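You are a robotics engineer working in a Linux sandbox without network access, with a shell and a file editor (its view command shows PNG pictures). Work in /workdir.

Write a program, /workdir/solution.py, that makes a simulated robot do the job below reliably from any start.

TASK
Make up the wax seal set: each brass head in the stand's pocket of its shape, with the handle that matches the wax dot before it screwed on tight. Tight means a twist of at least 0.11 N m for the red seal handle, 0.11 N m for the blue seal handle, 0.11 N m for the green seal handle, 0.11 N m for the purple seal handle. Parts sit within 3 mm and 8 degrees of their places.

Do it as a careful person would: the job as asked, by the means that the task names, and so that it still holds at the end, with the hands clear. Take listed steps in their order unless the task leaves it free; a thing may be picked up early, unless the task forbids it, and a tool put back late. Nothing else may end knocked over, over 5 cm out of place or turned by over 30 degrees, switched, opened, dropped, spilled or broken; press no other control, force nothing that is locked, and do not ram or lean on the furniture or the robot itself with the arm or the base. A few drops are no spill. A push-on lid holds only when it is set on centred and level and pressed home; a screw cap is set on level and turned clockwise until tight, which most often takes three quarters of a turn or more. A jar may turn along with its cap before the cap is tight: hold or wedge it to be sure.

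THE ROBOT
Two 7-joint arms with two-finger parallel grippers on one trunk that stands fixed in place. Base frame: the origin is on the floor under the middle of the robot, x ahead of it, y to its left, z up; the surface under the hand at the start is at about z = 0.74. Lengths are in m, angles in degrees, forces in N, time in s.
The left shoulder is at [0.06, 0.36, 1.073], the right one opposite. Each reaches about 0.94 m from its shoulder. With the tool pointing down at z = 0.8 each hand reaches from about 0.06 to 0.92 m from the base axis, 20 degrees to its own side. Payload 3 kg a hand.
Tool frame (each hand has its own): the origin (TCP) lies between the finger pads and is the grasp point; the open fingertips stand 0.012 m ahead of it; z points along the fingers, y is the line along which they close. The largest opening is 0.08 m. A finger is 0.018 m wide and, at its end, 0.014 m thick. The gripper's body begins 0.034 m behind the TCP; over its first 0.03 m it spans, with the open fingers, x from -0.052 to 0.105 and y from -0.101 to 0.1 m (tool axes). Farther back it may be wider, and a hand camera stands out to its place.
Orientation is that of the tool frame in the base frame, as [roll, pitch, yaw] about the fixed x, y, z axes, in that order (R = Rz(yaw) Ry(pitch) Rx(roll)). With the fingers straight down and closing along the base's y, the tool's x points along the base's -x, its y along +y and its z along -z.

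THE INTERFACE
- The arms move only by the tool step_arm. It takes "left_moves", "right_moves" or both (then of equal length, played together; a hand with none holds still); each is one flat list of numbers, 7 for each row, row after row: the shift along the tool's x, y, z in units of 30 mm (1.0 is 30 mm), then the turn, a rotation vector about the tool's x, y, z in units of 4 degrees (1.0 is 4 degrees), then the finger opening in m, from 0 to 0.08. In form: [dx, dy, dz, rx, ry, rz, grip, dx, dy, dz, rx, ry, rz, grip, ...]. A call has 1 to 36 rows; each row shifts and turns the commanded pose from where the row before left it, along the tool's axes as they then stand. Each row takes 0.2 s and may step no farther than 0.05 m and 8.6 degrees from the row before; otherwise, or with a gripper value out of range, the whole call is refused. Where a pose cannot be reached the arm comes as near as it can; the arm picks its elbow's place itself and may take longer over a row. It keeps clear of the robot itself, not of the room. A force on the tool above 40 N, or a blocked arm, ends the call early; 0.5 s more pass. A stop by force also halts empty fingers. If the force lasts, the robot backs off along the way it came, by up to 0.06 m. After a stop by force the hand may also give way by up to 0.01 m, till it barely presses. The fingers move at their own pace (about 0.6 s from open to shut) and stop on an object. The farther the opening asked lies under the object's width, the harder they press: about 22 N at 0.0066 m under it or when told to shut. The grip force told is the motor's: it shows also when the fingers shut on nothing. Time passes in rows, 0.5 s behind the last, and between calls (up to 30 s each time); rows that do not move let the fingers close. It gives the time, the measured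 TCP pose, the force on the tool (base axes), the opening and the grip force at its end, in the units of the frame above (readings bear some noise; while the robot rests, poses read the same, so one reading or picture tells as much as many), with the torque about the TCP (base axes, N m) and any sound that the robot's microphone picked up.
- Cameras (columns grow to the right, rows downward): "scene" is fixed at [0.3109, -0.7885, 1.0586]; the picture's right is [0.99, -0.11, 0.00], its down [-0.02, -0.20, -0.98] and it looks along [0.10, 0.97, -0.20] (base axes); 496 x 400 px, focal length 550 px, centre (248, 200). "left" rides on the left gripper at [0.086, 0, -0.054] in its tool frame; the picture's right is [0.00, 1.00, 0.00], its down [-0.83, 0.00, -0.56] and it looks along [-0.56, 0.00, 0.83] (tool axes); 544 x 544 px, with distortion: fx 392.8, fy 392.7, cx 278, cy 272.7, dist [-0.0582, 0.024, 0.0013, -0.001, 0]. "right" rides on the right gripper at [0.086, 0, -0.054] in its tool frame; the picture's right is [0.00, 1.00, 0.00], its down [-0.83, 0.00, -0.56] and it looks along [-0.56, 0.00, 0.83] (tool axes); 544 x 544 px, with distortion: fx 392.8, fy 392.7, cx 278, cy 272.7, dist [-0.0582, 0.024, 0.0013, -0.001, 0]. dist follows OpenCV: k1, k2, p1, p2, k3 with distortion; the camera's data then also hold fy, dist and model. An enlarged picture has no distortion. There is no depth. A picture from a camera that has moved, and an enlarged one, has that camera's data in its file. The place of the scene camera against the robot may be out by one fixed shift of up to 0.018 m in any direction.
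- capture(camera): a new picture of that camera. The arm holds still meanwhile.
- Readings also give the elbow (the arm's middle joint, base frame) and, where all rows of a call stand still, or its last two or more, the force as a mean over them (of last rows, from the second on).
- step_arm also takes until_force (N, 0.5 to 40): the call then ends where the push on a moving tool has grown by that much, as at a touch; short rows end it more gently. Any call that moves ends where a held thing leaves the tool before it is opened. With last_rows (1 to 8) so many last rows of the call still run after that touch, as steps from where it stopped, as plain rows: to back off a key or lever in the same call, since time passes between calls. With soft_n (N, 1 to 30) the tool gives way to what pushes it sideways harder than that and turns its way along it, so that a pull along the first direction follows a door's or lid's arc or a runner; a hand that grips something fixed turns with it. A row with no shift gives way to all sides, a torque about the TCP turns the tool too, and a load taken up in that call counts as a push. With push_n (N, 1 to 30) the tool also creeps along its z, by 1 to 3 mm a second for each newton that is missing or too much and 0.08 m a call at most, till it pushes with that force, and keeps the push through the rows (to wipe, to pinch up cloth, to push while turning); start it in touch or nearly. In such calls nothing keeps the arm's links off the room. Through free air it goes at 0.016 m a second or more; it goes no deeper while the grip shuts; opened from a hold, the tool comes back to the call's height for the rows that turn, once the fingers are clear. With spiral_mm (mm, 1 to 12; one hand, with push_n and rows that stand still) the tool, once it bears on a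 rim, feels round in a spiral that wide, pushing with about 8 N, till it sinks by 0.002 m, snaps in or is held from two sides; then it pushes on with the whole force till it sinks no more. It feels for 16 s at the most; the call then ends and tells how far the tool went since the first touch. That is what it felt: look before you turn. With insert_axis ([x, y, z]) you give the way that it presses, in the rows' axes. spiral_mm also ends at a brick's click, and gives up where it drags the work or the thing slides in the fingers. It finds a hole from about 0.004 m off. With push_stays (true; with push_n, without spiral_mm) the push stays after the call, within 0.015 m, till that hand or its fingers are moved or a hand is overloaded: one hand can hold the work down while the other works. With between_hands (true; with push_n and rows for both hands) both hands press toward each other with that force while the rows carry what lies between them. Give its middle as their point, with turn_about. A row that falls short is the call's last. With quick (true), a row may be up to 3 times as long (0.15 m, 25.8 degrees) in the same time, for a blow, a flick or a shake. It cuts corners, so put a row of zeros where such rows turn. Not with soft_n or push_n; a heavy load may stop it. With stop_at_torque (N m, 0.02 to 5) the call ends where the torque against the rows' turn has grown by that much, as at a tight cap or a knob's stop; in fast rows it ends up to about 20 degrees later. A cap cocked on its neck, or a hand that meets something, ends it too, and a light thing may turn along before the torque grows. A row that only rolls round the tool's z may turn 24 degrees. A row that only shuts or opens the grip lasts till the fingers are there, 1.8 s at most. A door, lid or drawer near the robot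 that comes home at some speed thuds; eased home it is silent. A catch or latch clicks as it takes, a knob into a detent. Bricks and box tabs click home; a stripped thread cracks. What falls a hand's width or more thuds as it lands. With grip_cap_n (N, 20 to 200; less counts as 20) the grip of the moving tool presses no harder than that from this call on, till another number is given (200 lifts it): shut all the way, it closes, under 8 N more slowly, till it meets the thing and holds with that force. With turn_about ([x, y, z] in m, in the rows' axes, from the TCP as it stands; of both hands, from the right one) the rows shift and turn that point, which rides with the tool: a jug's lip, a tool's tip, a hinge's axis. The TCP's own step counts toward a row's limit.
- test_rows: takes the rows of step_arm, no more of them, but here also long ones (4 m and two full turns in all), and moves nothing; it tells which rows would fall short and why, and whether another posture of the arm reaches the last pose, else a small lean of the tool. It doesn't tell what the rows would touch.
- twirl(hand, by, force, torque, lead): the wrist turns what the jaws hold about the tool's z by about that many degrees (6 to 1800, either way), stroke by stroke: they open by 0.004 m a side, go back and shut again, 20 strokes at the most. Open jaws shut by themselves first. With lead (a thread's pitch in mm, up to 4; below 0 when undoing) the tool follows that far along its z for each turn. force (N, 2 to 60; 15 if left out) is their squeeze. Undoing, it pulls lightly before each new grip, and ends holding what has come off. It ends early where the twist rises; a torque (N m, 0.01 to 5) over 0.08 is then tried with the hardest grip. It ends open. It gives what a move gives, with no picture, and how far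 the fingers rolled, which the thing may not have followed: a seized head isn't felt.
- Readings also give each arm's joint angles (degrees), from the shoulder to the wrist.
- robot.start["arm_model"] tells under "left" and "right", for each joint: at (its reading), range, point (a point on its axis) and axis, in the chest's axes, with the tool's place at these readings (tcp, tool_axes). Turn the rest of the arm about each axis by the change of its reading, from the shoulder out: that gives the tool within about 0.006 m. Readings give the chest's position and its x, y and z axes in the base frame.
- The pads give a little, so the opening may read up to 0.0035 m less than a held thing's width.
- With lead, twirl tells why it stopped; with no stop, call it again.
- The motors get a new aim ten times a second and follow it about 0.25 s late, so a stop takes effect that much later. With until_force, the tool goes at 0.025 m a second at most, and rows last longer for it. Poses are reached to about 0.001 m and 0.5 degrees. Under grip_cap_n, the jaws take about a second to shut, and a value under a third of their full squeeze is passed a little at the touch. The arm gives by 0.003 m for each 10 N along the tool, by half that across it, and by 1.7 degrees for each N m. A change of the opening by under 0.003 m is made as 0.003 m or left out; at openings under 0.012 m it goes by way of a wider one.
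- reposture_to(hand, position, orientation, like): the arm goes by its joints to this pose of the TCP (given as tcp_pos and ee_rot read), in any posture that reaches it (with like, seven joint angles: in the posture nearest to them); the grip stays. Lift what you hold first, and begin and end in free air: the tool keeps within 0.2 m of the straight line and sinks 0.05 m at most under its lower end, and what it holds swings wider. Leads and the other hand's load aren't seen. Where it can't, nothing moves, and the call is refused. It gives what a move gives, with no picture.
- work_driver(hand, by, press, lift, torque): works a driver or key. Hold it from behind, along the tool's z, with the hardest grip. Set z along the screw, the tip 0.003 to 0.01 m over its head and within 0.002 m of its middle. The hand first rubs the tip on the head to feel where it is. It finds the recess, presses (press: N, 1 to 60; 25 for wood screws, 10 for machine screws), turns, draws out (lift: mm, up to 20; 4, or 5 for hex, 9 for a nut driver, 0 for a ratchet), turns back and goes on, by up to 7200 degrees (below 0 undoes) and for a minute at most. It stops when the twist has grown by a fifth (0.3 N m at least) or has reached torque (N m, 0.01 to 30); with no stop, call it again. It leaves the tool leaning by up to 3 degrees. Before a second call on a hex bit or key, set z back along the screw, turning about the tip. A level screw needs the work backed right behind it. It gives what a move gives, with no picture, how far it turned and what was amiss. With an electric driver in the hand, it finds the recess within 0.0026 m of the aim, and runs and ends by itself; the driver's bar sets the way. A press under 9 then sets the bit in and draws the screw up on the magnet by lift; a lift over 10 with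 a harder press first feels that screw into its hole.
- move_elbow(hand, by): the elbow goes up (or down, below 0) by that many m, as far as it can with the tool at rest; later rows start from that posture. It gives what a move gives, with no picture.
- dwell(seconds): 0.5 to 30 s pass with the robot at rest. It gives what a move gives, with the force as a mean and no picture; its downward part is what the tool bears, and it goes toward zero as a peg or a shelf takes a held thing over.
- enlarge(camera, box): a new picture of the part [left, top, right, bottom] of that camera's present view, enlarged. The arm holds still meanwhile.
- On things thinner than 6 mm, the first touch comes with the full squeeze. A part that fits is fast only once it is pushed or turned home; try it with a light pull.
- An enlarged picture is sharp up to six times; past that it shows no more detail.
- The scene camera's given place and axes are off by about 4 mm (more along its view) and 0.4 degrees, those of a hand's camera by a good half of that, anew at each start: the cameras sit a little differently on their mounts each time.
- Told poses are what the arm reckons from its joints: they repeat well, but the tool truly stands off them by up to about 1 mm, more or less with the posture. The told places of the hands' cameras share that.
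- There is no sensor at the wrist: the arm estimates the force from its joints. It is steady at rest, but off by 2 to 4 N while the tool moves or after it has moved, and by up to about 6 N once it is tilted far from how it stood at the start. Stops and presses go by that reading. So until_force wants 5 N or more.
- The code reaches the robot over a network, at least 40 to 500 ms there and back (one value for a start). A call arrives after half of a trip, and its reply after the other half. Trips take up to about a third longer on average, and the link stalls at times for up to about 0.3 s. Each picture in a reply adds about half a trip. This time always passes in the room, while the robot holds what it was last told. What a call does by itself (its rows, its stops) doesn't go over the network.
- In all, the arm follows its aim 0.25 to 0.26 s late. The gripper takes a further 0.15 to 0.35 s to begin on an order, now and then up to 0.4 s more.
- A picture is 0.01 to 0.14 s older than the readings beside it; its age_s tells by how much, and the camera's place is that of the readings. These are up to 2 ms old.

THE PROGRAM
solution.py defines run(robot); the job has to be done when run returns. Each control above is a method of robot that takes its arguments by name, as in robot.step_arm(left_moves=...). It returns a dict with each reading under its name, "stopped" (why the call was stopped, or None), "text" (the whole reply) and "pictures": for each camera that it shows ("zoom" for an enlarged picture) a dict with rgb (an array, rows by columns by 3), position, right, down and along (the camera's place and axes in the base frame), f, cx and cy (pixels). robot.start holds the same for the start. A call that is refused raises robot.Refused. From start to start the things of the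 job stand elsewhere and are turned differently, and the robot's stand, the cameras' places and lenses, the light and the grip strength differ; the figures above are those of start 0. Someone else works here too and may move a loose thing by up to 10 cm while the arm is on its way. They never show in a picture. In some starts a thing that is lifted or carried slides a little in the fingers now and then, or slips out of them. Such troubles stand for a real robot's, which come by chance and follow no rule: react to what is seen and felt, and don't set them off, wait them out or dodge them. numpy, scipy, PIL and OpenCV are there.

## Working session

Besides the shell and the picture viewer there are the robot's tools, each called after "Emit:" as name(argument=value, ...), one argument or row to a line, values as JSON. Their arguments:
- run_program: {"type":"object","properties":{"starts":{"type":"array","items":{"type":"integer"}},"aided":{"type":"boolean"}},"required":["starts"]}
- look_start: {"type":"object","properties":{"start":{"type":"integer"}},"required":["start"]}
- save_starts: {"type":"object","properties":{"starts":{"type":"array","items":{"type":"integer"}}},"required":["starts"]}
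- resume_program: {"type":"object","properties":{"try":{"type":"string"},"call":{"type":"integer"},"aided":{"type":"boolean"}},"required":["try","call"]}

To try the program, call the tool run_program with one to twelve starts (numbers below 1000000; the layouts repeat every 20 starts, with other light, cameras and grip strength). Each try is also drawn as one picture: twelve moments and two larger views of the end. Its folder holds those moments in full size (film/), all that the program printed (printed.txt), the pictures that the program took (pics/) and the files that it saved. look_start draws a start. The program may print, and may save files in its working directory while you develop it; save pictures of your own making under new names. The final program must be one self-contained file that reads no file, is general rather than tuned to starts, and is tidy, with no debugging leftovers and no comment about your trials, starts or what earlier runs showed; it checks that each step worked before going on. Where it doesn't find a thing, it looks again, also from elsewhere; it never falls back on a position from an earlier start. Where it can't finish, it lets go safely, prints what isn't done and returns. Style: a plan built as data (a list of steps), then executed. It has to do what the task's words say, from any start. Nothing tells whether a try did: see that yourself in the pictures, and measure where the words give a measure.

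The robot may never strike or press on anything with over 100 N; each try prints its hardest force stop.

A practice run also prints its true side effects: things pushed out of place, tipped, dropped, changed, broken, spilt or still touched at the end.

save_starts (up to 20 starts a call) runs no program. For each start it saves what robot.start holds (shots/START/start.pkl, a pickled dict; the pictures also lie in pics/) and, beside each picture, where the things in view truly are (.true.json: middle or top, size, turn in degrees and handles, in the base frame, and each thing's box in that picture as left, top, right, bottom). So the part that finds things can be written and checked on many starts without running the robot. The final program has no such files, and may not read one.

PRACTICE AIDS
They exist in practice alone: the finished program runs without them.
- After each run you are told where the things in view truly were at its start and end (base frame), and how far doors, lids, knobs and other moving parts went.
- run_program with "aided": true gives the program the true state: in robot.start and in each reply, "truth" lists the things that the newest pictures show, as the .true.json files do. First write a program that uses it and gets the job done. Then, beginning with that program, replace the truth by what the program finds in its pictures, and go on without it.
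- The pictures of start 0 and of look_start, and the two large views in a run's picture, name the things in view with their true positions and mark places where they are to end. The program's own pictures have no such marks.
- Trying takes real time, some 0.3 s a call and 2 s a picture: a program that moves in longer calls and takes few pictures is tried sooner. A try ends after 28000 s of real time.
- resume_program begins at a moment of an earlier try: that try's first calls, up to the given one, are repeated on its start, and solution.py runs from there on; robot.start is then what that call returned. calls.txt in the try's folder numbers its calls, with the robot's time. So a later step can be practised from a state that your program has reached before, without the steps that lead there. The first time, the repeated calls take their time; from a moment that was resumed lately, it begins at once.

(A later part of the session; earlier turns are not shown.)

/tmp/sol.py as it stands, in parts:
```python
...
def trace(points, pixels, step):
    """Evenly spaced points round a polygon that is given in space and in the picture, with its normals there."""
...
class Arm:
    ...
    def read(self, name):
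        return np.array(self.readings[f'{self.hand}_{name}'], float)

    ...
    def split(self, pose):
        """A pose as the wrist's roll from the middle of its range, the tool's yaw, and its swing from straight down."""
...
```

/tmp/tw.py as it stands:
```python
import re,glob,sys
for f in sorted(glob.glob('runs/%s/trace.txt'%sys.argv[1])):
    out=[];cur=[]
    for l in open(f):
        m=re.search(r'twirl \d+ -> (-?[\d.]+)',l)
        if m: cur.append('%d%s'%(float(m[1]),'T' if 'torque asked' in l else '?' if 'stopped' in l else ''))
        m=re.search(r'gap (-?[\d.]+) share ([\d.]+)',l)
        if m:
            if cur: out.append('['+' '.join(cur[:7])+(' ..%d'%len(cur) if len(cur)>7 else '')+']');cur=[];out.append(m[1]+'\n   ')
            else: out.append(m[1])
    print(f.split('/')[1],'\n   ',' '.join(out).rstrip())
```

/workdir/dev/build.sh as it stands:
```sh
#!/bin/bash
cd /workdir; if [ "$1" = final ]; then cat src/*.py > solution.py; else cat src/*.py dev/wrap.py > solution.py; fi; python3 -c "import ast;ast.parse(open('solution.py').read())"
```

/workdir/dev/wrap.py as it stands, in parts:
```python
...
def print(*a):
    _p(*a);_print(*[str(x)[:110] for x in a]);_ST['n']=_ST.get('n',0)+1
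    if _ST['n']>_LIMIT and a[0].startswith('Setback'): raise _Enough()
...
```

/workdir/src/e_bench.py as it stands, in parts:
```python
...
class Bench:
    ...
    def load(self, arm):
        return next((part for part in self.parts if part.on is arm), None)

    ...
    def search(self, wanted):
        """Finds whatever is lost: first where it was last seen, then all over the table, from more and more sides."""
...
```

Emit:
run_program(
  starts=[66,72,74,75,76,77,78,80,82,84,85,91],
)

```text
start 66: the program ran to its end; ended at 1263 s after 454 calls; force stops 0; side effects: none; picture: runs/028_start66/film.png
truly, at the start (base frame, m): wax seal stand middle [0.57, -0.003, 0.762], turned -95.0 degrees; square seal head middle [0.683, -0.009, 0.764], turned 165.0 degrees; heart seal head middle [0.74, 0.251, 0.76], turned -100.0 degrees; hexagon seal head middle [0.515, 0.282, 0.764], turned -97.0 degrees; oval seal head middle [0.676, 0.201, 0.764], turned 10.0 degrees; red seal handle middle [0.605, -0.21, 0.8], turned 175.0 degrees; blue seal handle middle [0.536, -0.268, 0.8], turned 175.0 degrees; green seal handle middle [0.6, -0.273, 0.8], turned 175.0 degrees; purple seal handle middle [0.541, -0.204, 0.8], turned 175.0 degrees; handle peg holder middle [0.57, -0.239, 0.76], turned -95.0 degrees; rubber stamp middle [0.762, -0.207, 0.753], turned -89.0 degrees; envelope middle [0.768, -0.359, 0.741], turned -93.0 degrees; rubber stamp middle [0.828, -0.143, 0.753], turned -95.0 degrees; card scrap middle [0.793, 0.232, 0.741], turned -175.0 degrees; beige project mat middle [0.59, -0.005, 0.744], turned -95.0 degrees; open ink pad middle [0.943, -0.204, 0.747], turned -95.0 degrees
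truly, at the end (base frame, m): wax seal stand middle [0.57, -0.003, 0.762], turned -95.0 degrees; square seal head middle [0.587, 0.078, 0.783], turned 176.0 degrees; heart seal head middle [0.582, 0.023, 0.783], turned -95.0 degrees; hexagon seal head middle [0.578, -0.032, 0.783], turned -96.0 degrees; oval seal head middle [0.574, -0.087, 0.783], turned 84.0 degrees; red seal handle middle [0.587, 0.078, 0.829], turned 170.0 degrees; blue seal handle middle [0.583, 0.023, 0.829], turned 167.0 degrees; green seal handle middle [0.578, -0.032, 0.829], turned 158.0 degrees; purple seal handle middle [0.574, -0.087, 0.829], turned 150.0 degrees; card base middle [0.746, -0.708, 0.741], turned -92.0 degrees; powdered card middle [0.761, -0.539, 0.741], turned -97.0 degrees; card blank middle [0.852, 0.548, 0.741], turned -94.0 degrees; paste pot middle [0.876, -0.71, 0.751], turned -95.0 degrees
The seal set is made up.
t 1263.1 calls 455

start 72: the program ran to its end; ended at 1270 s after 447 calls; force stops 0; side effects: none; picture: runs/028_start72/film.png
truly, at the start (base frame, m): wax seal stand middle [0.48, 0.048, 0.762], turned -86.0 degrees; square seal head middle [0.576, 0.143, 0.764], turned 127.0 degrees; heart seal head middle [0.429, 0.202, 0.764], turned -174.0 degrees; hexagon seal head middle [0.587, 0.085, 0.764], turned -175.0 degrees; oval seal head middle [0.533, 0.385, 0.764], turned 8.0 degrees; red seal handle middle [0.547, -0.15, 0.8], turned -176.0 degrees; blue seal handle middle [0.487, -0.219, 0.8], turned -176.0 degrees; green seal handle middle [0.551, -0.214, 0.8], turned -176.0 degrees; purple seal handle middle [0.483, -0.155, 0.8], turned -176.0 degrees; rubber stamp middle [0.71, -0.129, 0.753], turned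 -80.0 degrees; envelope middle [0.739, -0.277, 0.741], turned -85.0 degrees; handle peg holder middle [0.517, -0.185, 0.76], turned -86.0 degrees; rubber stamp middle [0.765, -0.055, 0.753], turned -86.0 degrees; card scrap middle [0.673, 0.31, 0.741], turned -167.0 degrees; powdered card middle [0.76, -0.456, 0.741], turned -89.0 degrees; card scrap middle [0.916, -0.226, 0.741], turned -102.0 degrees
truly, at the end (base frame, m): wax seal stand middle [0.48, 0.048, 0.762], turned -86.0 degrees; square seal head middle [0.485, 0.131, 0.783], turned -176.0 degrees; heart seal head middle [0.489, 0.077, 0.783], turned -85.0 degrees; hexagon seal head middle [0.494, 0.022, 0.783], turned -149.0 degrees; oval seal head middle [0.497, -0.033, 0.783], turned -86.0 degrees; red seal handle middle [0.485, 0.131, 0.829], turned -125.0 degrees; blue seal handle middle [0.489, 0.077, 0.829], turned 169.0 degrees; green seal handle middle [0.494, 0.022, 0.829], turned 169.0 degrees; purple seal handle middle [0.497, -0.033, 0.829], turned 153.0 degrees; card blank middle [0.684, 0.631, 0.741], turned -85.0 degrees; card base middle [0.77, -0.626, 0.741], turned -84.0 degrees; card blank middle [0.693, 0.471, 0.741], turned -88.0 degrees; powdered card middle [0.76, -0.456, 0.741], turned -89.0 degrees; card blank middle [0.851, 0.521, 0.741], turned -88.0 degrees
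Setback: the left hand stopped (the held thing left the tool).
The seal set is made up.
t 1270.0 calls 448

start 74: the program ran to its end; ended at 1214 s after 429 calls; force stops 0; side effects: none; picture: runs/028_start74/film.png
truly, at the start (base frame, m): wax seal stand middle [0.448, -0.031, 0.762], turned -93.0 degrees; square seal head middle [0.583, 0.163, 0.764], turned 6.0 degrees; heart seal head middle [0.393, 0.123, 0.764], turned 104.0 degrees; hexagon seal head middle [0.453, 0.15, 0.764], turned -104.0 degrees; oval seal head middle [0.564, 0.053, 0.764], turned 10.0 degrees; red seal handle middle [0.488, -0.237, 0.8], turned 177.0 degrees; blue seal handle middle [0.42, -0.297, 0.8], turned 177.0 degrees; green seal handle middle [0.484, -0.301, 0.8], turned 177.0 degrees; purple seal handle middle [0.424, -0.233, 0.8], turned 177.0 degrees; handle peg holder middle [0.454, -0.267, 0.76], turned -93.0 degrees; rubber stamp middle [0.644, -0.256, 0.753], turned -87.0 degrees; card scrap middle [0.658, 0.184, 0.741], turned -173.0 degrees; ink cube middle [0.769, 0.198, 0.755], turned -103.0 degrees; card blank middle [0.696, 0.342, 0.741], turned -95.0 degrees; envelope middle [0.656, -0.407, 0.741], turned -91.0 degrees; beige project mat middle [0.468, -0.032, 0.744], turned -93.0 degrees
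truly, at the end (base frame, m): wax seal stand middle [0.448, -0.031, 0.762], turned -93.0 degrees; square seal head middle [0.464, 0.051, 0.783], turned -4.0 degrees; heart seal head middle [0.459, -0.004, 0.783], turned -95.0 degrees; hexagon seal head middle [0.457, -0.059, 0.783], turned -96.0 degrees; oval seal head middle [0.454, -0.114, 0.783], turned 85.0 degrees; red seal handle middle [0.464, 0.051, 0.829], turned 174.0 degrees; blue seal handle middle [0.46, -0.004, 0.829], turned 171.0 degrees; green seal handle middle [0.457, -0.059, 0.829], turned 152.0 degrees; purple seal handle middle [0.454, -0.114, 0.829], turned 141.0 degrees; powdered card middle [0.656, -0.587, 0.741], turned -95.0 degrees; card base middle [0.646, -0.757, 0.741], turned -90.0 degrees; card scrap middle [0.724, 0.671, 0.741], turned -83.0 degrees; card scrap middle [0.729, 0.761, 0.741], turned -113.0 degrees; card blank middle [0.705, 0.502, 0.741], turned -91.0 degrees; paste pot middle [0.777, -0.754, 0.751], turned -93.0 degrees; die press die lid middle [0.856, 0.7, 0.8], turned to -0.7 degrees (shut 0.0, open 115.0)
truly, parts that move: die press die lid turns from 0 (shut) to 115 (open) degrees: -0.7 at the start, -0.7 to -0.7 on the way, -0.7 at the end; die press cutting plate slides from 0 (shut) to 280 (open) mm: 0 at the start, 0 to 0 on the way, 0 at the end
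The seal set is made up.
t 1213.6 calls 430

start 75: the program ran to its end; ended at 1307 s after 435 calls; force stops 0; side effects: none; picture: runs/028_start75/film.png
truly, at the start (base frame, m): wax seal stand middle [0.629, 0.154, 0.762], turned -173.0 degrees; square seal head middle [0.569, 0.4, 0.764], turned -126.0 degrees; heart seal head middle [0.653, 0.339, 0.758], turned 45.0 degrees; hexagon seal head middle [0.639, 0.063, 0.764], turned 38.0 degrees; oval seal head middle [0.454, 0.274, 0.764], turned -171.0 degrees; red seal handle middle [0.592, -0.111, 0.8], turned -174.0 degrees; blue seal handle middle [0.534, -0.181, 0.8], turned -174.0 degrees; green seal handle middle [0.598, -0.175, 0.8], turned -174.0 degrees; purple seal handle middle [0.528, -0.117, 0.8], turned -174.0 degrees; handle peg holder middle [0.563, -0.146, 0.76], turned -84.0 degrees; beige project mat middle [0.54, 0.088, 0.744], turned -84.0 degrees; card scrap middle [0.709, 0.315, 0.741], turned -166.0 degrees; card blank middle [0.727, 0.477, 0.741], turned -87.0 degrees; ink cube middle [0.817, 0.343, 0.755], turned -96.0 degrees; card blank middle [0.715, 0.636, 0.741], turned -84.0 degrees
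truly, at the end (base frame, m): wax seal stand middle [0.629, 0.154, 0.762], turned -173.0 degrees; square seal head middle [0.712, 0.152, 0.783], turned -173.0 degrees; heart seal head middle [0.657, 0.146, 0.783], turned -174.0 degrees; hexagon seal head middle [0.603, 0.14, 0.783], turned 5.0 degrees; oval seal head middle [0.548, 0.133, 0.783], turned -174.0 degrees; red seal handle middle [0.712, 0.152, 0.829], turned -165.0 degrees; blue seal handle middle [0.657, 0.146, 0.829], turned -166.0 degrees; green seal handle middle [0.603, 0.14, 0.829], turned -175.0 degrees; purple seal handle middle [0.548, 0.133, 0.829], turned -174.0 degrees; card blank middle [0.715, 0.636, 0.741], turned -84.0 degrees; card scrap middle [0.712, 0.806, 0.741], turned -76.0 degrees; card blank middle [0.727, 0.477, 0.741], turned -87.0 degrees; card base middle [0.82, -0.619, 0.741], turned -83.0 degrees; card scrap middle [0.705, 0.896, 0.741], turned -106.0 degrees; die press cutting plate middle [0.839, 0.856, 0.791], slid to 0.0 (shut 0.0, open 0.28)
truly, parts that move: die press cutting plate slides from 0 (shut) to 280 (open) mm: 0 at the start, 0 to 0 on the way, 0 at the end
The seal set is made up.
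t 1306.8 calls 436

start 76: the program ran to its end; ended at 1186 s after 428 calls; force stops 0; side effects: none; picture: runs/028_start76/film.png
truly, at the start (base frame, m): wax seal stand middle [0.533, -0.006, 0.762], turned 62.0 degrees; square seal head middle [0.606, 0.255, 0.764], turned 1.0 degrees; heart seal head middle [0.391, 0.14, 0.764], turned -145.0 degrees; hexagon seal head middle [0.489, 0.323, 0.764], turned -71.0 degrees; oval seal head middle [0.417, 0.204, 0.764], turned -71.0 degrees; red seal handle middle [0.547, -0.214, 0.8], turned -178.0 degrees; blue seal handle middle [0.486, -0.28, 0.8], turned -178.0 degrees; green seal handle middle [0.55, -0.278, 0.8], turned -178.0 degrees; purple seal handle middle [0.483, -0.216, 0.8], turned -178.0 degrees; handle peg holder middle [0.517, -0.247, 0.76], turned -88.0 degrees; card scrap middle [0.671, 0.313, 0.741], turned -168.0 degrees; envelope middle [0.72, -0.275, 0.741], turned -86.0 degrees; card blank middle [0.718, 0.115, 0.741], turned -84.0 degrees; ink cube middle [0.78, 0.337, 0.755], turned -98.0 degrees; rubber stamp middle [0.695, -0.126, 0.753], turned -82.0 degrees; powdered card middle [0.736, -0.455, 0.741], turned -90.0 degrees
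truly, at the end (base frame, m): wax seal stand middle [0.533, -0.006, 0.762], turned 62.0 degrees; square seal head middle [0.484, -0.074, 0.783], turned -28.0 degrees; heart seal head middle [0.511, -0.026, 0.783], turned 63.0 degrees; hexagon seal head middle [0.536, 0.023, 0.783], turned -61.0 degrees; oval seal head middle [0.562, 0.071, 0.783], turned -119.0 degrees; red seal handle middle [0.484, -0.074, 0.829], turned -128.0 degrees; blue seal handle middle [0.51, -0.025, 0.829], turned -116.0 degrees; green seal handle middle [0.536, 0.023, 0.829], turned -128.0 degrees; purple seal handle middle [0.562, 0.071, 0.829], turned -130.0 degrees; card base middle [0.742, -0.625, 0.741], turned -85.0 degrees; card blank middle [0.696, 0.474, 0.741], turned -90.0 degrees; powdered card middle [0.736, -0.455, 0.741], turned -90.0 degrees; paste pot middle [0.871, -0.611, 0.751], turned -88.0 degrees
truly, parts that move: stamp platform lid turns from 0 (shut) to 168 (open) degrees: -0.8 at the start, -0.8 to -0.8 on the way, -0.8 at the end
The seal set is made up.
t 1185.7 calls 429

start 77: the program ran to its end; ended at 1361 s after 473 calls; force stops 0; side effects: none; picture: runs/028_start77/film.png
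truly, at the start (base frame, m): wax seal stand middle [0.541, 0.006, 0.762], turned 74.0 degrees; square seal head middle [0.491, 0.332, 0.764], turned -10.0 degrees; heart seal head middle [0.71, 0.117, 0.761], turned -125.0 degrees; hexagon seal head middle [0.601, 0.344, 0.764], turned 170.0 degrees; oval seal head middle [0.61, 0.227, 0.764], turned -21.0 degrees; red seal handle middle [0.591, -0.211, 0.8], turned 176.0 degrees; blue seal handle middle [0.523, -0.27, 0.8], turned 176.0 degrees; green seal handle middle [0.587, -0.275, 0.8], turned 176.0 degrees; purple seal handle middle [0.527, -0.206, 0.8], turned 176.0 degrees; handle peg holder middle [0.557, -0.241, 0.76], turned -94.0 degrees; rubber stamp middle [0.753, -0.199, 0.753], turned -88.0 degrees; envelope middle [0.762, -0.35, 0.741], turned -92.0 degrees; card scrap middle [0.774, 0.24, 0.741], turned -174.0 degrees; rubber stamp middle [0.817, -0.134, 0.753], turned -94.0 degrees; beige project mat middle [0.574, -0.006, 0.744], turned -94.0 degrees; card blank middle [0.799, 0.038, 0.741], turned -90.0 degrees
truly, at the end (base frame, m): wax seal stand middle [0.541, 0.006, 0.762], turned 73.0 degrees; square seal head middle [0.507, -0.07, 0.783], turned -19.0 degrees; heart seal head middle [0.524, -0.017, 0.783], turned 73.0 degrees; hexagon seal head middle [0.539, 0.035, 0.783], turned -168.0 degrees; oval seal head middle [0.554, 0.088, 0.783], turned 73.0 degrees; red seal handle middle [0.507, -0.07, 0.829], turned 157.0 degrees; blue seal handle middle [0.523, -0.017, 0.829], turned -113.0 degrees; green seal handle middle [0.539, 0.035, 0.829], turned -120.0 degrees; purple seal handle middle [0.554, 0.088, 0.829], turned -121.0 degrees; card base middle [0.747, -0.7, 0.741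], turned -91.0 degrees; powdered card middle [0.759, -0.53, 0.741], turned -96.0 degrees; card blank middle [0.826, 0.558, 0.741], turned -92.0 degrees; paste pot middle [0.878, -0.699, 0.751], turned -94.0 degrees
The seal set is made up.
t 1361.3 calls 474

start 78: the program ran to its end; ended at 1347 s after 436 calls; force stops 0; side effects: none; picture: runs/028_start78/film.png
truly, at the start (base frame, m): wax seal stand middle [0.626, 0.01, 0.762], turned 0.0 degrees; square seal head middle [0.635, 0.414, 0.764], turned 54.0 degrees; heart seal head middle [0.523, 0.142, 0.764], turned 16.0 degrees; hexagon seal head middle [0.691, 0.247, 0.764], turned 127.0 degrees; oval seal head middle [0.499, 0.38, 0.764], turned -61.0 degrees; red seal handle middle [0.603, -0.153, 0.8], turned 176.0 degrees; blue seal handle middle [0.536, -0.213, 0.8], turned 176.0 degrees; green seal handle middle [0.599, -0.217, 0.8], turned 176.0 degrees; purple seal handle middle [0.54, -0.149, 0.8], turned 176.0 degrees; handle peg holder middle [0.569, -0.183, 0.76], turned -94.0 degrees; rubber stamp middle [0.774, -0.124, 0.753], turned -88.0 degrees; beige project mat middle [0.584, 0.051, 0.744], turned -94.0 degrees; envelope middle [0.783, -0.275, 0.741], turned -92.0 degrees; rubber stamp middle [0.838, -0.058, 0.753], turned -94.0 degrees; card scrap middle [0.794, 0.316, 0.741], turned -174.0 degrees; card blank middle [0.82, 0.114, 0.741], turned -90.0 degrees
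truly, at the end (base frame, m): wax seal stand middle [0.625, 0.01, 0.762], turned -1.0 degrees; square seal head middle [0.543, 0.022, 0.783], turned -2.0 degrees; heart seal head middle [0.598, 0.021, 0.783], turned -2.0 degrees; hexagon seal head middle [0.653, 0.021, 0.783], turned 117.0 degrees; oval seal head middle [0.707, 0.02, 0.783], turned 179.0 degrees; red seal handle middle [0.543, 0.022, 0.829], turned 174.0 degrees; blue seal handle middle [0.598, 0.021, 0.829], turned 177.0 degrees; green seal handle middle [0.653, 0.021, 0.829], turned -169.0 degrees; purple seal handle middle [0.707, 0.02, 0.829], turned 175.0 degrees; card base middle [0.769, -0.624, 0.741], turned -91.0 degrees; card blank middle [0.846, 0.633, 0.741], turned -92.0 degrees; powdered card middle [0.781, -0.455, 0.741], turned -96.0 degrees
truly, parts that move: envelopes drawer slides from 0 (shut) to 304 (open) mm: 0 at the start, 0 to 0 on the way, 0 at the end
The seal set is made up.
t 1346.7 calls 437

start 80: the program ran to its end; ended at 1280 s after 489 calls; force stops 0; side effects: none; picture: runs/028_start80/film.png
truly, at the start (base frame, m): wax seal stand middle [0.478, -0.016, 0.762], turned -102.0 degrees; square seal head middle [0.683, 0.167, 0.751], turned 61.0 degrees; heart seal head middle [0.451, 0.262, 0.764], turned -81.0 degrees; hexagon seal head middle [0.67, 0.046, 0.753], turned 81.0 degrees; oval seal head middle [0.615, 0.242, 0.764], turned 159.0 degrees; red seal handle middle [0.529, -0.243, 0.8], turned 174.0 degrees; blue seal handle middle [0.459, -0.301, 0.8], turned 174.0 degrees; green seal handle middle [0.523, -0.307, 0.8], turned 174.0 degrees; purple seal handle middle [0.466, -0.237, 0.8], turned 174.0 degrees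; card scrap middle [0.724, 0.242, 0.741], turned -176.0 degrees; card blank middle [0.744, 0.039, 0.741], turned -92.0 degrees; ink cube middle [0.835, 0.251, 0.755], turned -106.0 degrees; handle peg holder middle [0.494, -0.272, 0.76], turned -96.0 degrees; rubber stamp middle [0.691, -0.197, 0.753], turned -89.0 degrees; beige project mat middle [0.518, -0.038, 0.744], turned -96.0 degrees; card blank middle [0.769, 0.398, 0.741], turned -97.0 degrees
truly, at the end (base frame, m): wax seal stand middle [0.478, -0.016, 0.762], turned -102.0 degrees; square seal head middle [0.506, 0.062, 0.783], turned 76.0 degrees; heart seal head middle [0.494, 0.008, 0.783], turned -101.0 degrees; hexagon seal head middle [0.483, -0.045, 0.783], turned -103.0 degrees; oval seal head middle [0.472, -0.099, 0.783], turned 77.0 degrees; red seal handle middle [0.506, 0.062, 0.829], turned -124.0 degrees; blue seal handle middle [0.495, 0.008, 0.829], turned 166.0 degrees; green seal handle middle [0.483, -0.045, 0.829], turned 146.0 degrees; purple seal handle middle [0.472, -0.099, 0.829], turned 152.0 degrees; card base middle [0.673, -0.698, 0.741], turned -93.0 degrees; powdered card middle [0.689, -0.529, 0.741], turned -98.0 degrees; paste pot middle [0.803, -0.7, 0.751], turned -96.0 degrees; card blank middle [0.784, 0.557, 0.741], turned -94.0 degrees
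The seal set is made up.
t 1279.5 calls 490

start 82: the program ran to its end; ended at 1210 s after 430 calls; force stops 0; side effects: none; picture: runs/028_start82/film.png
truly, at the start (base frame, m): wax seal stand middle [0.716, 0.053, 0.762], turned 107.0 degrees; square seal head middle [0.617, 0.243, 0.764], turned -82.0 degrees; heart seal head middle [0.511, -0.045, 0.764], turned 56.0 degrees; hexagon seal head middle [0.465, 0.298, 0.764], turned -20.0 degrees; oval seal head middle [0.55, 0.361, 0.764], turned 57.0 degrees; red seal handle middle [0.654, -0.181, 0.8], turned -175.0 degrees; blue seal handle middle [0.596, -0.251, 0.8], turned -175.0 degrees; green seal handle middle [0.66, -0.245, 0.8], turned -175.0 degrees; purple seal handle middle [0.591, -0.187, 0.8], turned -175.0 degrees; card scrap middle [0.754, 0.307, 0.741], turned -165.0 degrees; handle peg holder middle [0.625, -0.216, 0.76], turned -85.0 degrees; card blank middle [0.769, 0.469, 0.741], turned -86.0 degrees; ink cube middle [0.862, 0.337, 0.755], turned -95.0 degrees; card blank middle [0.811, 0.111, 0.741], turned -81.0 degrees; rubber stamp middle [0.803, -0.131, 0.753], turned -79.0 degrees; beige project mat middle [0.604, 0.018, 0.744], turned -85.0 degrees
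truly, at the end (base frame, m): wax seal stand middle [0.716, 0.053, 0.762], turned 107.0 degrees; square seal head middle [0.729, -0.029, 0.783], turned -73.0 degrees; heart seal head middle [0.714, 0.024, 0.783], turned 107.0 degrees; hexagon seal head middle [0.697, 0.076, 0.783], turned -15.0 degrees; oval seal head middle [0.681, 0.129, 0.783], turned 106.0 degrees; red seal handle middle [0.729, -0.029, 0.829], turned 174.0 degrees; blue seal handle middle [0.714, 0.024, 0.829], turned -175.0 degrees; green seal handle middle [0.697, 0.076, 0.829], turned 171.0 degrees; purple seal handle middle [0.681, 0.129, 0.829], turned -116.0 degrees; card blank middle [0.755, 0.628, 0.741], turned -83.0 degrees; card blank middle [0.769, 0.469, 0.741], turned -86.0 degrees
The seal set is made up.
t 1210.3 calls 431

start 84: the program ran to its end; ended at 1446 s after 440 calls; force stops 0; side effects: none; picture: runs/028_start84/film.png
truly, at the start (base frame, m): wax seal stand middle [0.587, 0.166, 0.762], turned -15.0 degrees; square seal head middle [0.519, -0.036, 0.764], turned 86.0 degrees; heart seal head middle [0.566, 0.006, 0.764], turned 123.0 degrees; hexagon seal head middle [0.42, 0.275, 0.764], turned 42.0 degrees; oval seal head middle [0.546, 0.297, 0.764], turned 130.0 degrees; red seal handle middle [0.488, -0.239, 0.8], turned 179.0 degrees; blue seal handle middle [0.423, -0.302, 0.8], turned 179.0 degrees; green seal handle middle [0.487, -0.303, 0.8], turned 179.0 degrees; purple seal handle middle [0.424, -0.238, 0.8], turned 179.0 degrees; card scrap middle [0.65, 0.211, 0.741], turned -171.0 degrees; handle peg holder middle [0.456, -0.27, 0.76], turned -91.0 degrees; card blank middle [0.683, 0.371, 0.741], turned -92.0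 degrees; ink cube middle [0.761, 0.229, 0.755], turned -101.0 degrees; rubber stamp middle [0.652, -0.229, 0.753], turned -85.0 degrees; envelope middle [0.669, -0.379, 0.741], turned -89.0 degrees; rubber stamp middle [0.713, -0.16, 0.753], turned -91.0 degrees
truly, at the end (base frame, m): wax seal stand middle [0.589, 0.166, 0.761], turned -16.0 degrees; square seal head middle [0.514, 0.199, 0.788], turned 76.0 degrees; heart seal head middle [0.566, 0.183, 0.784], turned -18.0 degrees; hexagon seal head middle [0.619, 0.169, 0.78], turned 42.0 degrees; oval seal head middle [0.672, 0.154, 0.777], turned 161.0 degrees; red seal handle middle [0.517, 0.199, 0.833], turned -179.0 degrees; blue seal handle middle [0.57, 0.184, 0.829], turned 173.0 degrees; green seal handle middle [0.623, 0.169, 0.826], turned -173.0 degrees; purple seal handle middle [0.675, 0.154, 0.822], turned 174.0 degrees; card base middle [0.673, -0.729, 0.741], turned -88.0 degrees; powdered card middle [0.676, -0.56, 0.741], turned -93.0 degrees; card scrap middle [0.699, 0.7, 0.741], turned -81.0 degrees; card blank middle [0.686, 0.53, 0.741], turned -89.0 degrees; card scrap middle [0.701, 0.79, 0.741], turned -111.0 degrees; die press die lid middle [0.83, 0.734, 0.8], turned to -0.7 degrees (shut 0.0, open 115.0); die press cutting plate middle [0.83, 0.738, 0.791], slid to 0.0 (shut 0.0, open 0.28)
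truly, parts that move: die press die lid turns from 0 (shut) to 115 (open) degrees: -0.7 at the start, -0.7 to -0.7 on the way, -0.7 at the end; die press cutting plate slides from 0 (shut) to 280 (open) mm: 0 at the start, 0 to 0 on the way, 0 at the end; stamp platform lid turns from 0 (shut) to 168 (open) degrees: -0.8 at the start, -0.8 to -0.8 on the way, -0.8 at the end; dies drawer slides from 0 (shut) to 304 (open) mm: 0 at the start, 0 to 0 on the way, 0 at the end
The seal set is made up.
t 1445.7 calls 441

start 85: the program ran to its end; ended at 1252 s after 447 calls; force stops 0; side effects: none; picture: runs/028_start85/film.png
truly, at the start (base frame, m): wax seal stand middle [0.427, -0.048, 0.762], turned -93.0 degrees; square seal head middle [0.445, 0.234, 0.764], turned -162.0 degrees; heart seal head middle [0.513, -0.046, 0.764], turned -94.0 degrees; hexagon seal head middle [0.585, 0.056, 0.759], turned -29.0 degrees; oval seal head middle [0.347, -0.056, 0.764], turned 44.0 degrees; red seal handle middle [0.467, -0.253, 0.8], turned 177.0 degrees; blue seal handle middle [0.4, -0.313, 0.8], turned 177.0 degrees; green seal handle middle [0.464, -0.317, 0.8], turned 177.0 degrees; purple seal handle middle [0.403, -0.249, 0.8], turned 177.0 degrees; handle peg holder middle [0.433, -0.283, 0.76], turned -93.0 degrees; rubber stamp middle [0.628, -0.239, 0.753], turned -87.0 degrees; envelope middle [0.64, -0.39, 0.741], turned -91.0 degrees; beige project mat middle [0.447, -0.049, 0.744], turned -93.0 degrees; rubber stamp middle [0.692, -0.173, 0.753], turned -93.0 degrees; powdered card middle [0.639, -0.571, 0.741], turned -95.0 degrees; card blank middle [0.672, -0.001, 0.741], turned -90.0 degrees
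truly, at the end (base frame, m): wax seal stand middle [0.426, -0.048, 0.762], turned -93.0 degrees; square seal head middle [0.442, 0.034, 0.783], turned -95.0 degrees; heart seal head middle [0.438, -0.021, 0.783], turned -95.0 degrees; hexagon seal head middle [0.436, -0.076, 0.783], turned -96.0 degrees; oval seal head middle [0.432, -0.131, 0.783], turned 86.0 degrees; red seal handle middle [0.442, 0.034, 0.829], turned 169.0 degrees; blue seal handle middle [0.439, -0.021, 0.829], turned 172.0 degrees; green seal handle middle [0.436, -0.076, 0.829], turned 153.0 degrees; purple seal handle middle [0.432, -0.131, 0.829], turned 140.0 degrees; powdered card middle [0.639, -0.571, 0.741], turned -95.0 degrees; card base middle [0.63, -0.74, 0.741], turned -90.0 degrees; paste pot middle [0.76, -0.738, 0.751], turned -93.0 degrees; envelope middle [0.64, -0.39, 0.741], turned -91.0 degrees; heat gun power switch middle [0.884, -0.615, 0.799], turned to -0.0 degrees (shut 0.0, open 40.0); card blank middle [0.683, 0.358, 0.741], turned -95.0 degrees
truly, parts that move: heat gun power switch turns from 0 (shut) to 40 (open) degrees: -0 at the start, -0 to -0 on the way, -0 at the end
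The seal set is made up.
t 1252.2 calls 448

start 91: the program ran to its end; ended at 1413 s after 507 calls; force stops 0; side effects: none; picture: runs/028_start91/film.png
truly, at the start (base frame, m): wax seal stand middle [0.684, 0.237, 0.762], turned -170.0 degrees; square seal head middle [0.781, 0.37, 0.758], turned -36.0 degrees; heart seal head middle [0.529, 0.043, 0.764], turned 157.0 degrees; hexagon seal head middle [0.765, 0.112, 0.759], turned -1.0 degrees; oval seal head middle [0.527, -0.017, 0.764], turned -106.0 degrees; red seal handle middle [0.655, -0.126, 0.8], turned 177.0 degrees; blue seal handle middle [0.588, -0.187, 0.8], turned 177.0 degrees; green seal handle middle [0.652, -0.19, 0.8], turned 177.0 degrees; purple seal handle middle [0.591, -0.123, 0.8], turned 177.0 degrees; handle peg holder middle [0.622, -0.157, 0.76], turned -93.0 degrees; beige project mat middle [0.633, 0.078, 0.744], turned -93.0 degrees; card scrap middle [0.838, 0.332, 0.741], turned -173.0 degrees; rubber stamp middle [0.826, -0.108, 0.753], turned -87.0 degrees; card blank middle [0.868, 0.13, 0.741], turned -89.0 degrees; envelope middle [0.839, -0.259, 0.741], turned -91.0 degrees; card blank middle [0.876, 0.49, 0.741], turned -94.0 degrees
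truly, at the end (base frame, m): wax seal stand middle [0.683, 0.236, 0.762], turned -170.0 degrees; square seal head middle [0.766, 0.24, 0.783], turned -79.0 degrees; heart seal head middle [0.712, 0.232, 0.783], turned -170.0 degrees; hexagon seal head middle [0.658, 0.22, 0.783], turned -52.0 degrees; oval seal head middle [0.604, 0.21, 0.783], turned -170.0 degrees; red seal handle middle [0.766, 0.24, 0.829], turned 176.0 degrees; blue seal handle middle [0.712, 0.231, 0.829], turned 175.0 degrees; green seal handle middle [0.658, 0.22, 0.829], turned -166.0 degrees; purple seal handle middle [0.604, 0.21, 0.829], turned 167.0 degrees; card base middle [0.832, -0.609, 0.741], turned -90.0 degrees
The seal set is made up.
t 1413.4 calls 508
```

```bash
cd /workdir; python /tmp/tw.py '028*' | tr -d '\n' | sed 's/028_/\n/g; s/    / | /g'; echo; python - <<'E'
import glob,re,pickle,numpy as np,collections
for d in sorted(glob.glob('runs/028*')):
    A=np.array([[float(x) for x in re.search(r'\[(.*?)\]',l).group(1).split()] for l in open(d+'/trace.txt') if 'follow stand' in l])
    t=np.hypot(A[:,3],A[:,4]);print(d[9:],'z %.1f tilt %.2f'%(abs(A[:,2]).max(),t.max()),re.findall(r'> (?:stand|\w+ head).*rest (\d+)',open(d+'/trace.txt').read()),end=' | ')
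print()
C=collections.Counter()
for d in sorted(glob.glob('runs/02[678]*')):
    for n,k,r in pickle.load(open(d+'/log.pkl','rb'))[1:]:
        if isinstance(r,dict):
            for l in r['text'].split('\n'):
                if re.search('sound|heard|thud|crack|click|microph',l): C[(d[5:],l[:90])]+=1
print(C)
E
cat dev/stat.py; python dev/stat.py '028*'
```

```text
start66 |  4.96 5.08 [720 720 683T 9T] -2.55 | 5.05 3.61 [720 720 720 3T] -3.54 | 6.78 4.88 [720 720 720 2T] -3.27 | 5.78 5.57 [720 720 720 17T] -2.25
start72 |  7.01 6.81 [720 720 720 2T] -1.61 | 5.39 5.04 [720 720 720 2T] -2.43 | 5.68 6.72 [720 720 720 2T] -1.76 | 5.77 5.30 [720 720 720 2T] -1.90
start74 |  6.30 6.45 [720 720 720 2T] -1.23 | 4.67 6.75 [720 720 675T 9T] -1.63 | 5.90 5.91 [720 720 720 20T] -2.19 | 4.91 5.14 [720 720 720 2T] -2.31
start75 |  5.66 5.31 [720 720 720 2T] -2.57 | 5.93 5.78 [720 720 720 17T] -2.88 | 5.10 5.49 [720 720 720 12T] -3.56 | 6.42 6.40 [720 720 720 2T] -2.51
start76 |  6.19 5.65 [720 720 720 2T] -1.87 | 7.00 7.52 [720 720 720 2T] -1.22 | 5.69 5.57 [720 720 720 2T] -2.02 | 6.09 6.03 [720 720 675T 23T] -1.99
start77 |  6.48 5.37 [720 720 720 2T] -2.11 | 6.43 5.98 [720 720 675T 9T] -1.31 | 6.51 6.44 [720 720 720 2T] -1.04 | 6.79 6.09 [720 720 720 2T] -1.51
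start78 |  6.16 6.15 [720 720 672T 9T] -1.36 | 6.06 6.07 [720 720 693T 2T] -1.96 | 5.27 5.23 [720 720 720 2T] -2.48 | 6.37 4.91 [720 720 701T 9T] -2.25
start80 |  6.17 6.03 [720 720 720 17T] -2.66 | 7.51 7.01 [720 720 676T 9T] -1.36 | 6.94 7.04 [720 720 720 17T] -1.18 | 5.45 7.32 [720 720 720 2T] -0.73
start82 |  6.40 6.19 [720 720 683T 20T] -1.81 | 6.77 6.63 [720 720 671T 3T] -1.71 | 5.93 6.48 [720 720 720 8T] -1.39 | 6.86 6.56 [720 720 677T 3T] -1.78
start84 |  5.01 6.31 [720 720 720 2T] -2.11 | 5.92 6.13 [720 720 683T 9T] -2.04 | 5.08 6.68 [720 720 720 2T] -1.47 | 5.34 5.52 [720 720 693T 9T] -1.87
start85 |  7.15 7.01 [720 720 720 2T] -1.49 | 4.91 6.62 [720 720 676T 9T] -1.98 | 5.55 6.93 [720 720 679T 9T] -0.71 | 5.28 5.10 [720 720 683T 23T] -1.80
start91 |  5.94 6.30 [720 720 683T 2T] -2.39 | 6.00 5.87 [720 720 720 2T] -3.02 | 5.35 4.12 [720 720 720 2T] -3.22 | 6.23 6.21 [720 720 693T 2T] -2.63
start66 z 1.2 tilt 1.64 ['0', '0', '0', '0', '0', '0', '0', '0'] | start72 z 0.5 tilt 0.66 ['0', '0', '0', '0', '0', '0', '0', '0', '0'] | start74 z 0.5 tilt 0.65 ['0', '0', '0', '0', '0', '0', '0', '0'] | start75 z 0.6 tilt 0.62 ['0', '0', '0', '0', '0', '0', '0', '0'] | start76 z 0.9 tilt 0.78 ['0', '0', '0', '0', '0', '0', '0', '0'] | start77 z 0.5 tilt 0.85 ['0', '0', '0', '0', '0', '0', '0', '0'] | start78 z 0.6 tilt 1.02 ['0', '0', '0', '0', '0', '0', '0', '0'] | start80 z 0.5 tilt 0.75 ['0', '0', '0', '0', '0', '0', '0', '0'] | start82 z 0.9 tilt 1.07 ['0', '0', '0', '0', '0', '0', '0', '0'] | start84 z 0.5 tilt 0.92 ['4', '4', '4', '4', '4', '4', '4', '4'] | start85 z 0.4 tilt 0.72 ['0', '0', '0', '0', '0', '0', '0', '0'] | start91 z 0.6 tilt 0.70 ['0', '0', '0', '0', '0', '0', '0', '0'] | 
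Counter()
import re,glob,sys,numpy as np
np.set_printoptions(precision=2,suppress=True,linewidth=200)
D={}
for f in sorted(glob.glob('/workdir/runs/%s/trace.txt'%sys.argv[1])):
    run=f.split('/')[-2];L=open(f).read().split('\n');n=0
    for l in L:
        for k,p in (('calib',r'calib ([\d.]+)'),('stand',r'follow stand  ([\d.]+)'),('held head',r'head held ([\d.]+)'),('held handle',r'handle held ([\d.]+)'),('check head',r'check \w+ head ([\d.]+)'),('check handle',r'check \w+ handle ([\d.]+)'),('mounted',r'gap \S+ share ([\d.]+)'),('insp head',r"inspect .*\] ([\d.]+) \('\w+ head"),('insp handle',r"inspect .*\] ([\d.]+) \('\w+ handle")):
            m=re.search(p,l)
            if m: D.setdefault(k,[]).append((float(m[1]),run[9:]+':'+l.split()[0]))
        m=re.search(r'gap (\S+)',l)
        if m: D.setdefault('gap on' if float(m[1])>3 else 'gap tight',[]).append((float(m[1]),run[9:]+':'+l.split()[0]))
    print(run[9:],sum('head held' in l for l in L),sum('-> stand' in l for l in L),end='; ')
print()
for k,v in D.items():
    v.sort();print(k.ljust(12),len(v),np.percentile([a for a,b in v],[5,50,100]),v[:6])
66 4 4; 72 4 5; 74 4 4; 75 4 4; 76 4 4; 77 4 4; 78 4 4; 80 4 4; 82 4 4; 84 4 4; 85 4 4; 91 4 4; 
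calib        24 [0.91 0.94 0.98] [(0.91, '76:18'), (0.91, '77:28'), (0.92, '78:18'), (0.92, '84:27'), (0.93, '75:27'), (0.93, '80:28')]
insp handle  49 [0.88 0.92 0.96] [(0.87, '80:41'), (0.88, '77:41'), (0.88, '82:32'), (0.89, '77:45'), (0.89, '78:40'), (0.89, '82:40')]
insp head    57 [0.9  0.97 1.  ] [(0.84, '85:58'), (0.87, '80:50'), (0.89, '66:58'), (0.9, '80:54'), (0.9, '91:61'), (0.93, '66:153')]
check head   296 [0.89 0.95 1.  ] [(0.78, '66:130'), (0.81, '91:65'), (0.84, '77:66'), (0.85, '77:131'), (0.85, '91:192'), (0.86, '75:65')]
held head    48 [0.86 0.91 0.95] [(0.82, '72:131'), (0.84, '76:148'), (0.86, '80:199'), (0.87, '77:113'), (0.88, '75:80'), (0.88, '76:180')]
stand        288 [0.82 0.95 0.99] [(0.68, '76:272'), (0.75, '76:210'), (0.76, '76:288'), (0.76, '76:313'), (0.79, '76:256'), (0.8, '66:201')]
check handle 49 [0.88 0.94 0.98] [(0.8, '75:196'), (0.88, '74:322'), (0.88, '91:245'), (0.89, '72:334'), (0.89, '76:198'), (0.89, '84:371')]
held handle  49 [0.9  0.92 0.95] [(0.83, '91:379'), (0.87, '66:284'), (0.9, '72:224'), (0.9, '76:330'), (0.9, '78:272'), (0.9, '80:447')]
mounted      144 [0.83 0.9  0.98] [(0.8, '66:371'), (0.8, '72:243'), (0.8, '72:246'), (0.8, '74:243'), (0.81, '74:240'), (0.82, '74:297')]
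gap on       96 [4.91 6.03 7.52] [(3.61, '66:304'), (4.12, '91:431'), (4.67, '74:294'), (4.88, '66:371'), (4.91, '74:403'), (4.91, '78:413')]
gap tight    48 [-3.25 -1.97 -0.71] [(-3.56, '75:374'), (-3.54, '66:334'), (-3.27, '66:398'), (-3.22, '91:452'), (-3.02, '91:362'), (-2.88, '75:310')]
```

```bash
cd /workdir; for d in runs/028_start72 runs/027_start69 runs/027_start73; do echo == $d; grep -B4 -A3 "Setback" $d/trace.txt | cut -c1-170; done
```

```text
== runs/028_start72
  64  159 MOVE oval head left -> stand take [534. 385. 778.] roll -25 lean 0 s 482 put [498. -33. 797.] roll -74 lean 0 s 592 rest 0 g 0.0 op 28 cpu 0.1
  66  166   check oval head 1.00 [0.03 0.02 0.   0.   0.   0.61]  
  73  175   ease 6 [-0.01  0.17 -0.2   0.1  -0.1   0.02]
  76  179 STOP stopped in row 5 (left hand): the held thing left the tool; the commanded pose is now the measured one
  76  179 Setback: the left hand stopped (the held thing left the tool).
  82  190 inspect [529. 334. 792.] 0.94 ('oval head', 'tilt 0.8 z 749.4', '')
  86  201 inspect [534. 378. 764.] 0.95 ('oval head', 'tilt 0.9 z 749.4', '')
  88  201 MOVE oval head left -> stand take [533. 378. 778.] roll -12 lean 0 s 481 put [498. -33. 797.] roll -59 lean 0 s 592 rest 0 g 0.0 op 28 cpu 0.1
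== runs/027_start69
  64  150 MOVE hexagon head left -> stand take [529. 355. 778.] roll -46 lean 0 s 476 put [494. -37. 797.] roll -6 lean 0 s 592 rest 0 g 0.0 op 28 cpu 0.1
  66  157   check hexagon head 0.90 [-0.2   0.05  0.    0.    0.   -0.21]  
  73  165   ease 6 [ 0.11 -0.29 -0.1   0.1   0.1   0.05]
  76  170 STOP stopped in row 11 (left hand): the held thing left the tool; the commanded pose is now the measured one
  76  170 Setback: the left hand stopped (the held thing left the tool).
  82  180 inspect [510. 150. 806.] 0.98 ('hexagon head', 'tilt 1.0 z 749.1', '')
  86  190 inspect [513. 192. 764.] 0.96 ('hexagon head', 'tilt 0.5 z 749.3', '')
  88  190 MOVE hexagon head left -> stand take [513. 192. 778.] roll 18 lean 0 s 491 put [494. -37. 797.] roll -21 lean 0 s 592 rest 0 g 0.0 op 28 cpu 0.1
--
 117  221 MOVE oval head left -> stand take [447. 144. 778.] roll -49 lean 0 s 452 put [442. -19. 797.] roll -3 lean 0 s 543 rest 0 g 0.0 op 28 cpu 0.1
 119  224   check oval head 1.00 [0.2  0.03 0.   0.   0.   0.54]  
 126  232   ease 6 [ 0.09 -0.14 -0.3  -0.    0.   -0.01]
 129  236 STOP stopped in row 6 (left hand): the held thing left the tool; the commanded pose is now the measured one
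 129  236 Setback: the left hand stopped (the held thing left the tool).
 135  247 inspect [444.  54. 807.] 0.87 ('oval head', 'tilt 90.4 z 759.2', '')
 138  253 MOVE oval head right -> mat take [431.  76. 765.] roll -38 lean 20 s 513 put [519. 114. 766.] roll 35 lean 50 s 690 rest 20 g 1.5 op 41 cpu 0.6
 140  258   check oval head 0.94 [ 0.46  0.39  0.05  0.25  0.44 -0.46]  
--
 192  327 MOVE heart head left -> stand take [456. 321. 778.] roll -90 lean 0 s 407 put [546. -54. 797.] roll 8 lean 0 s 642 rest 0 g 0.0 op 28 cpu 0.1
 194  331   check heart head 0.94 [-0.05 -1.12  0.    0.    0.   -0.26]  
 201  338   ease 6 [ 0.01  0.3  -0.1  -0.2   0.2   0.03]
 204  342 STOP stopped in row 5 (left hand): the held thing left the tool; the commanded pose is now the measured one
 204  342 Setback: the left hand stopped (the held thing left the tool).
 210  354 inspect [472. 259. 794.] 0.89 ('heart head', 'tilt 0.3 z 748.5', '')
 214  363 inspect [461. 302. 764.] 0.98 ('heart head', 'tilt 0.4 z 749.0', '')
 216  363 MOVE heart head left -> stand take [462. 302. 778.] roll -102 lean 0 s 415 put [546. -54. 797.] roll -7 lean 0 s 642 rest 0 g 0.0 op 28 cpu 0.1
== runs/027_start73
  95  198 MOVE hexagon head left -> stand take [534. 410. 778.] roll 10 lean 0 s 484 put [637.  78. 797.] roll -4 lean 0 s 645 rest 0 g 0.0 op 28 cpu 0.1
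  97  202   check hexagon head 1.00 [ 0.35 -0.25  0.    0.    0.    0.25]  
 107  214   ease 9 [-0.25 -0.36 -0.5   0.2   0.2   0.07]
 110  218 STOP stopped in row 1 (left hand): the held thing left the tool; the commanded pose is now the measured one
 110  218 Setback: the left hand stopped (the held thing left the tool).
 116  229 inspect [534. 410. 791.] 0.95 ('hexagon head', 'tilt 0.2 z 749.0', '')
 118  229 MOVE hexagon head left -> stand take [532. 406. 778.] roll 10 lean 0 s 482 put [637.  78. 797.] roll -4 lean 0 s 645 rest 0 g 0.0 op 28 cpu 0.1
 120  235   check hexagon head 0.99 [ 0.33 -0.11  0.    0.    0.   -0.1 ]  
```

```bash
cd /workdir; dev/build.sh final; python - <<'E'
import ast,re
s=open('solution.py').read();t=ast.parse(s)
print(len(s.split('\n')),'lines; longest',max(map(len,s.split('\n'))))
print('suspicious:',re.findall(r'\b(open\(|pickle|truth|trace\.txt|imwrite|TODO|debug)',s))
names=[n.name for n in ast.walk(t) if isinstance(n,(ast.FunctionDef,ast.ClassDef))]+[x.id for n in t.body if isinstance(n,ast.Assign) for x in ast.walk(n.targets[0]) if isinstance(x,ast.Name)]+[a.asname or a.name for n in t.body if isinstance(n,(ast.Import,ast.ImportFrom)) for a in n.names]
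print('unused:',[n for n in set(names) if len(re.findall(r'\b'+n+r'\b',s))<2])
print([l.strip() for l in s.split('\n') if 'print(' in l])
E
md5sum solution.py; cp solution.py /tmp/final_029.py
```

```text
1500 lines; longest 130
suspicious: []
unused: ['run']
["print(f'Setback: {mishap}.')", "print('Not done: ' + '; '.join(undone) + '.' if undone else 'The seal set is made up.')"]
8f4522eb3ba44cd5326abf381931d30b  solution.py
```

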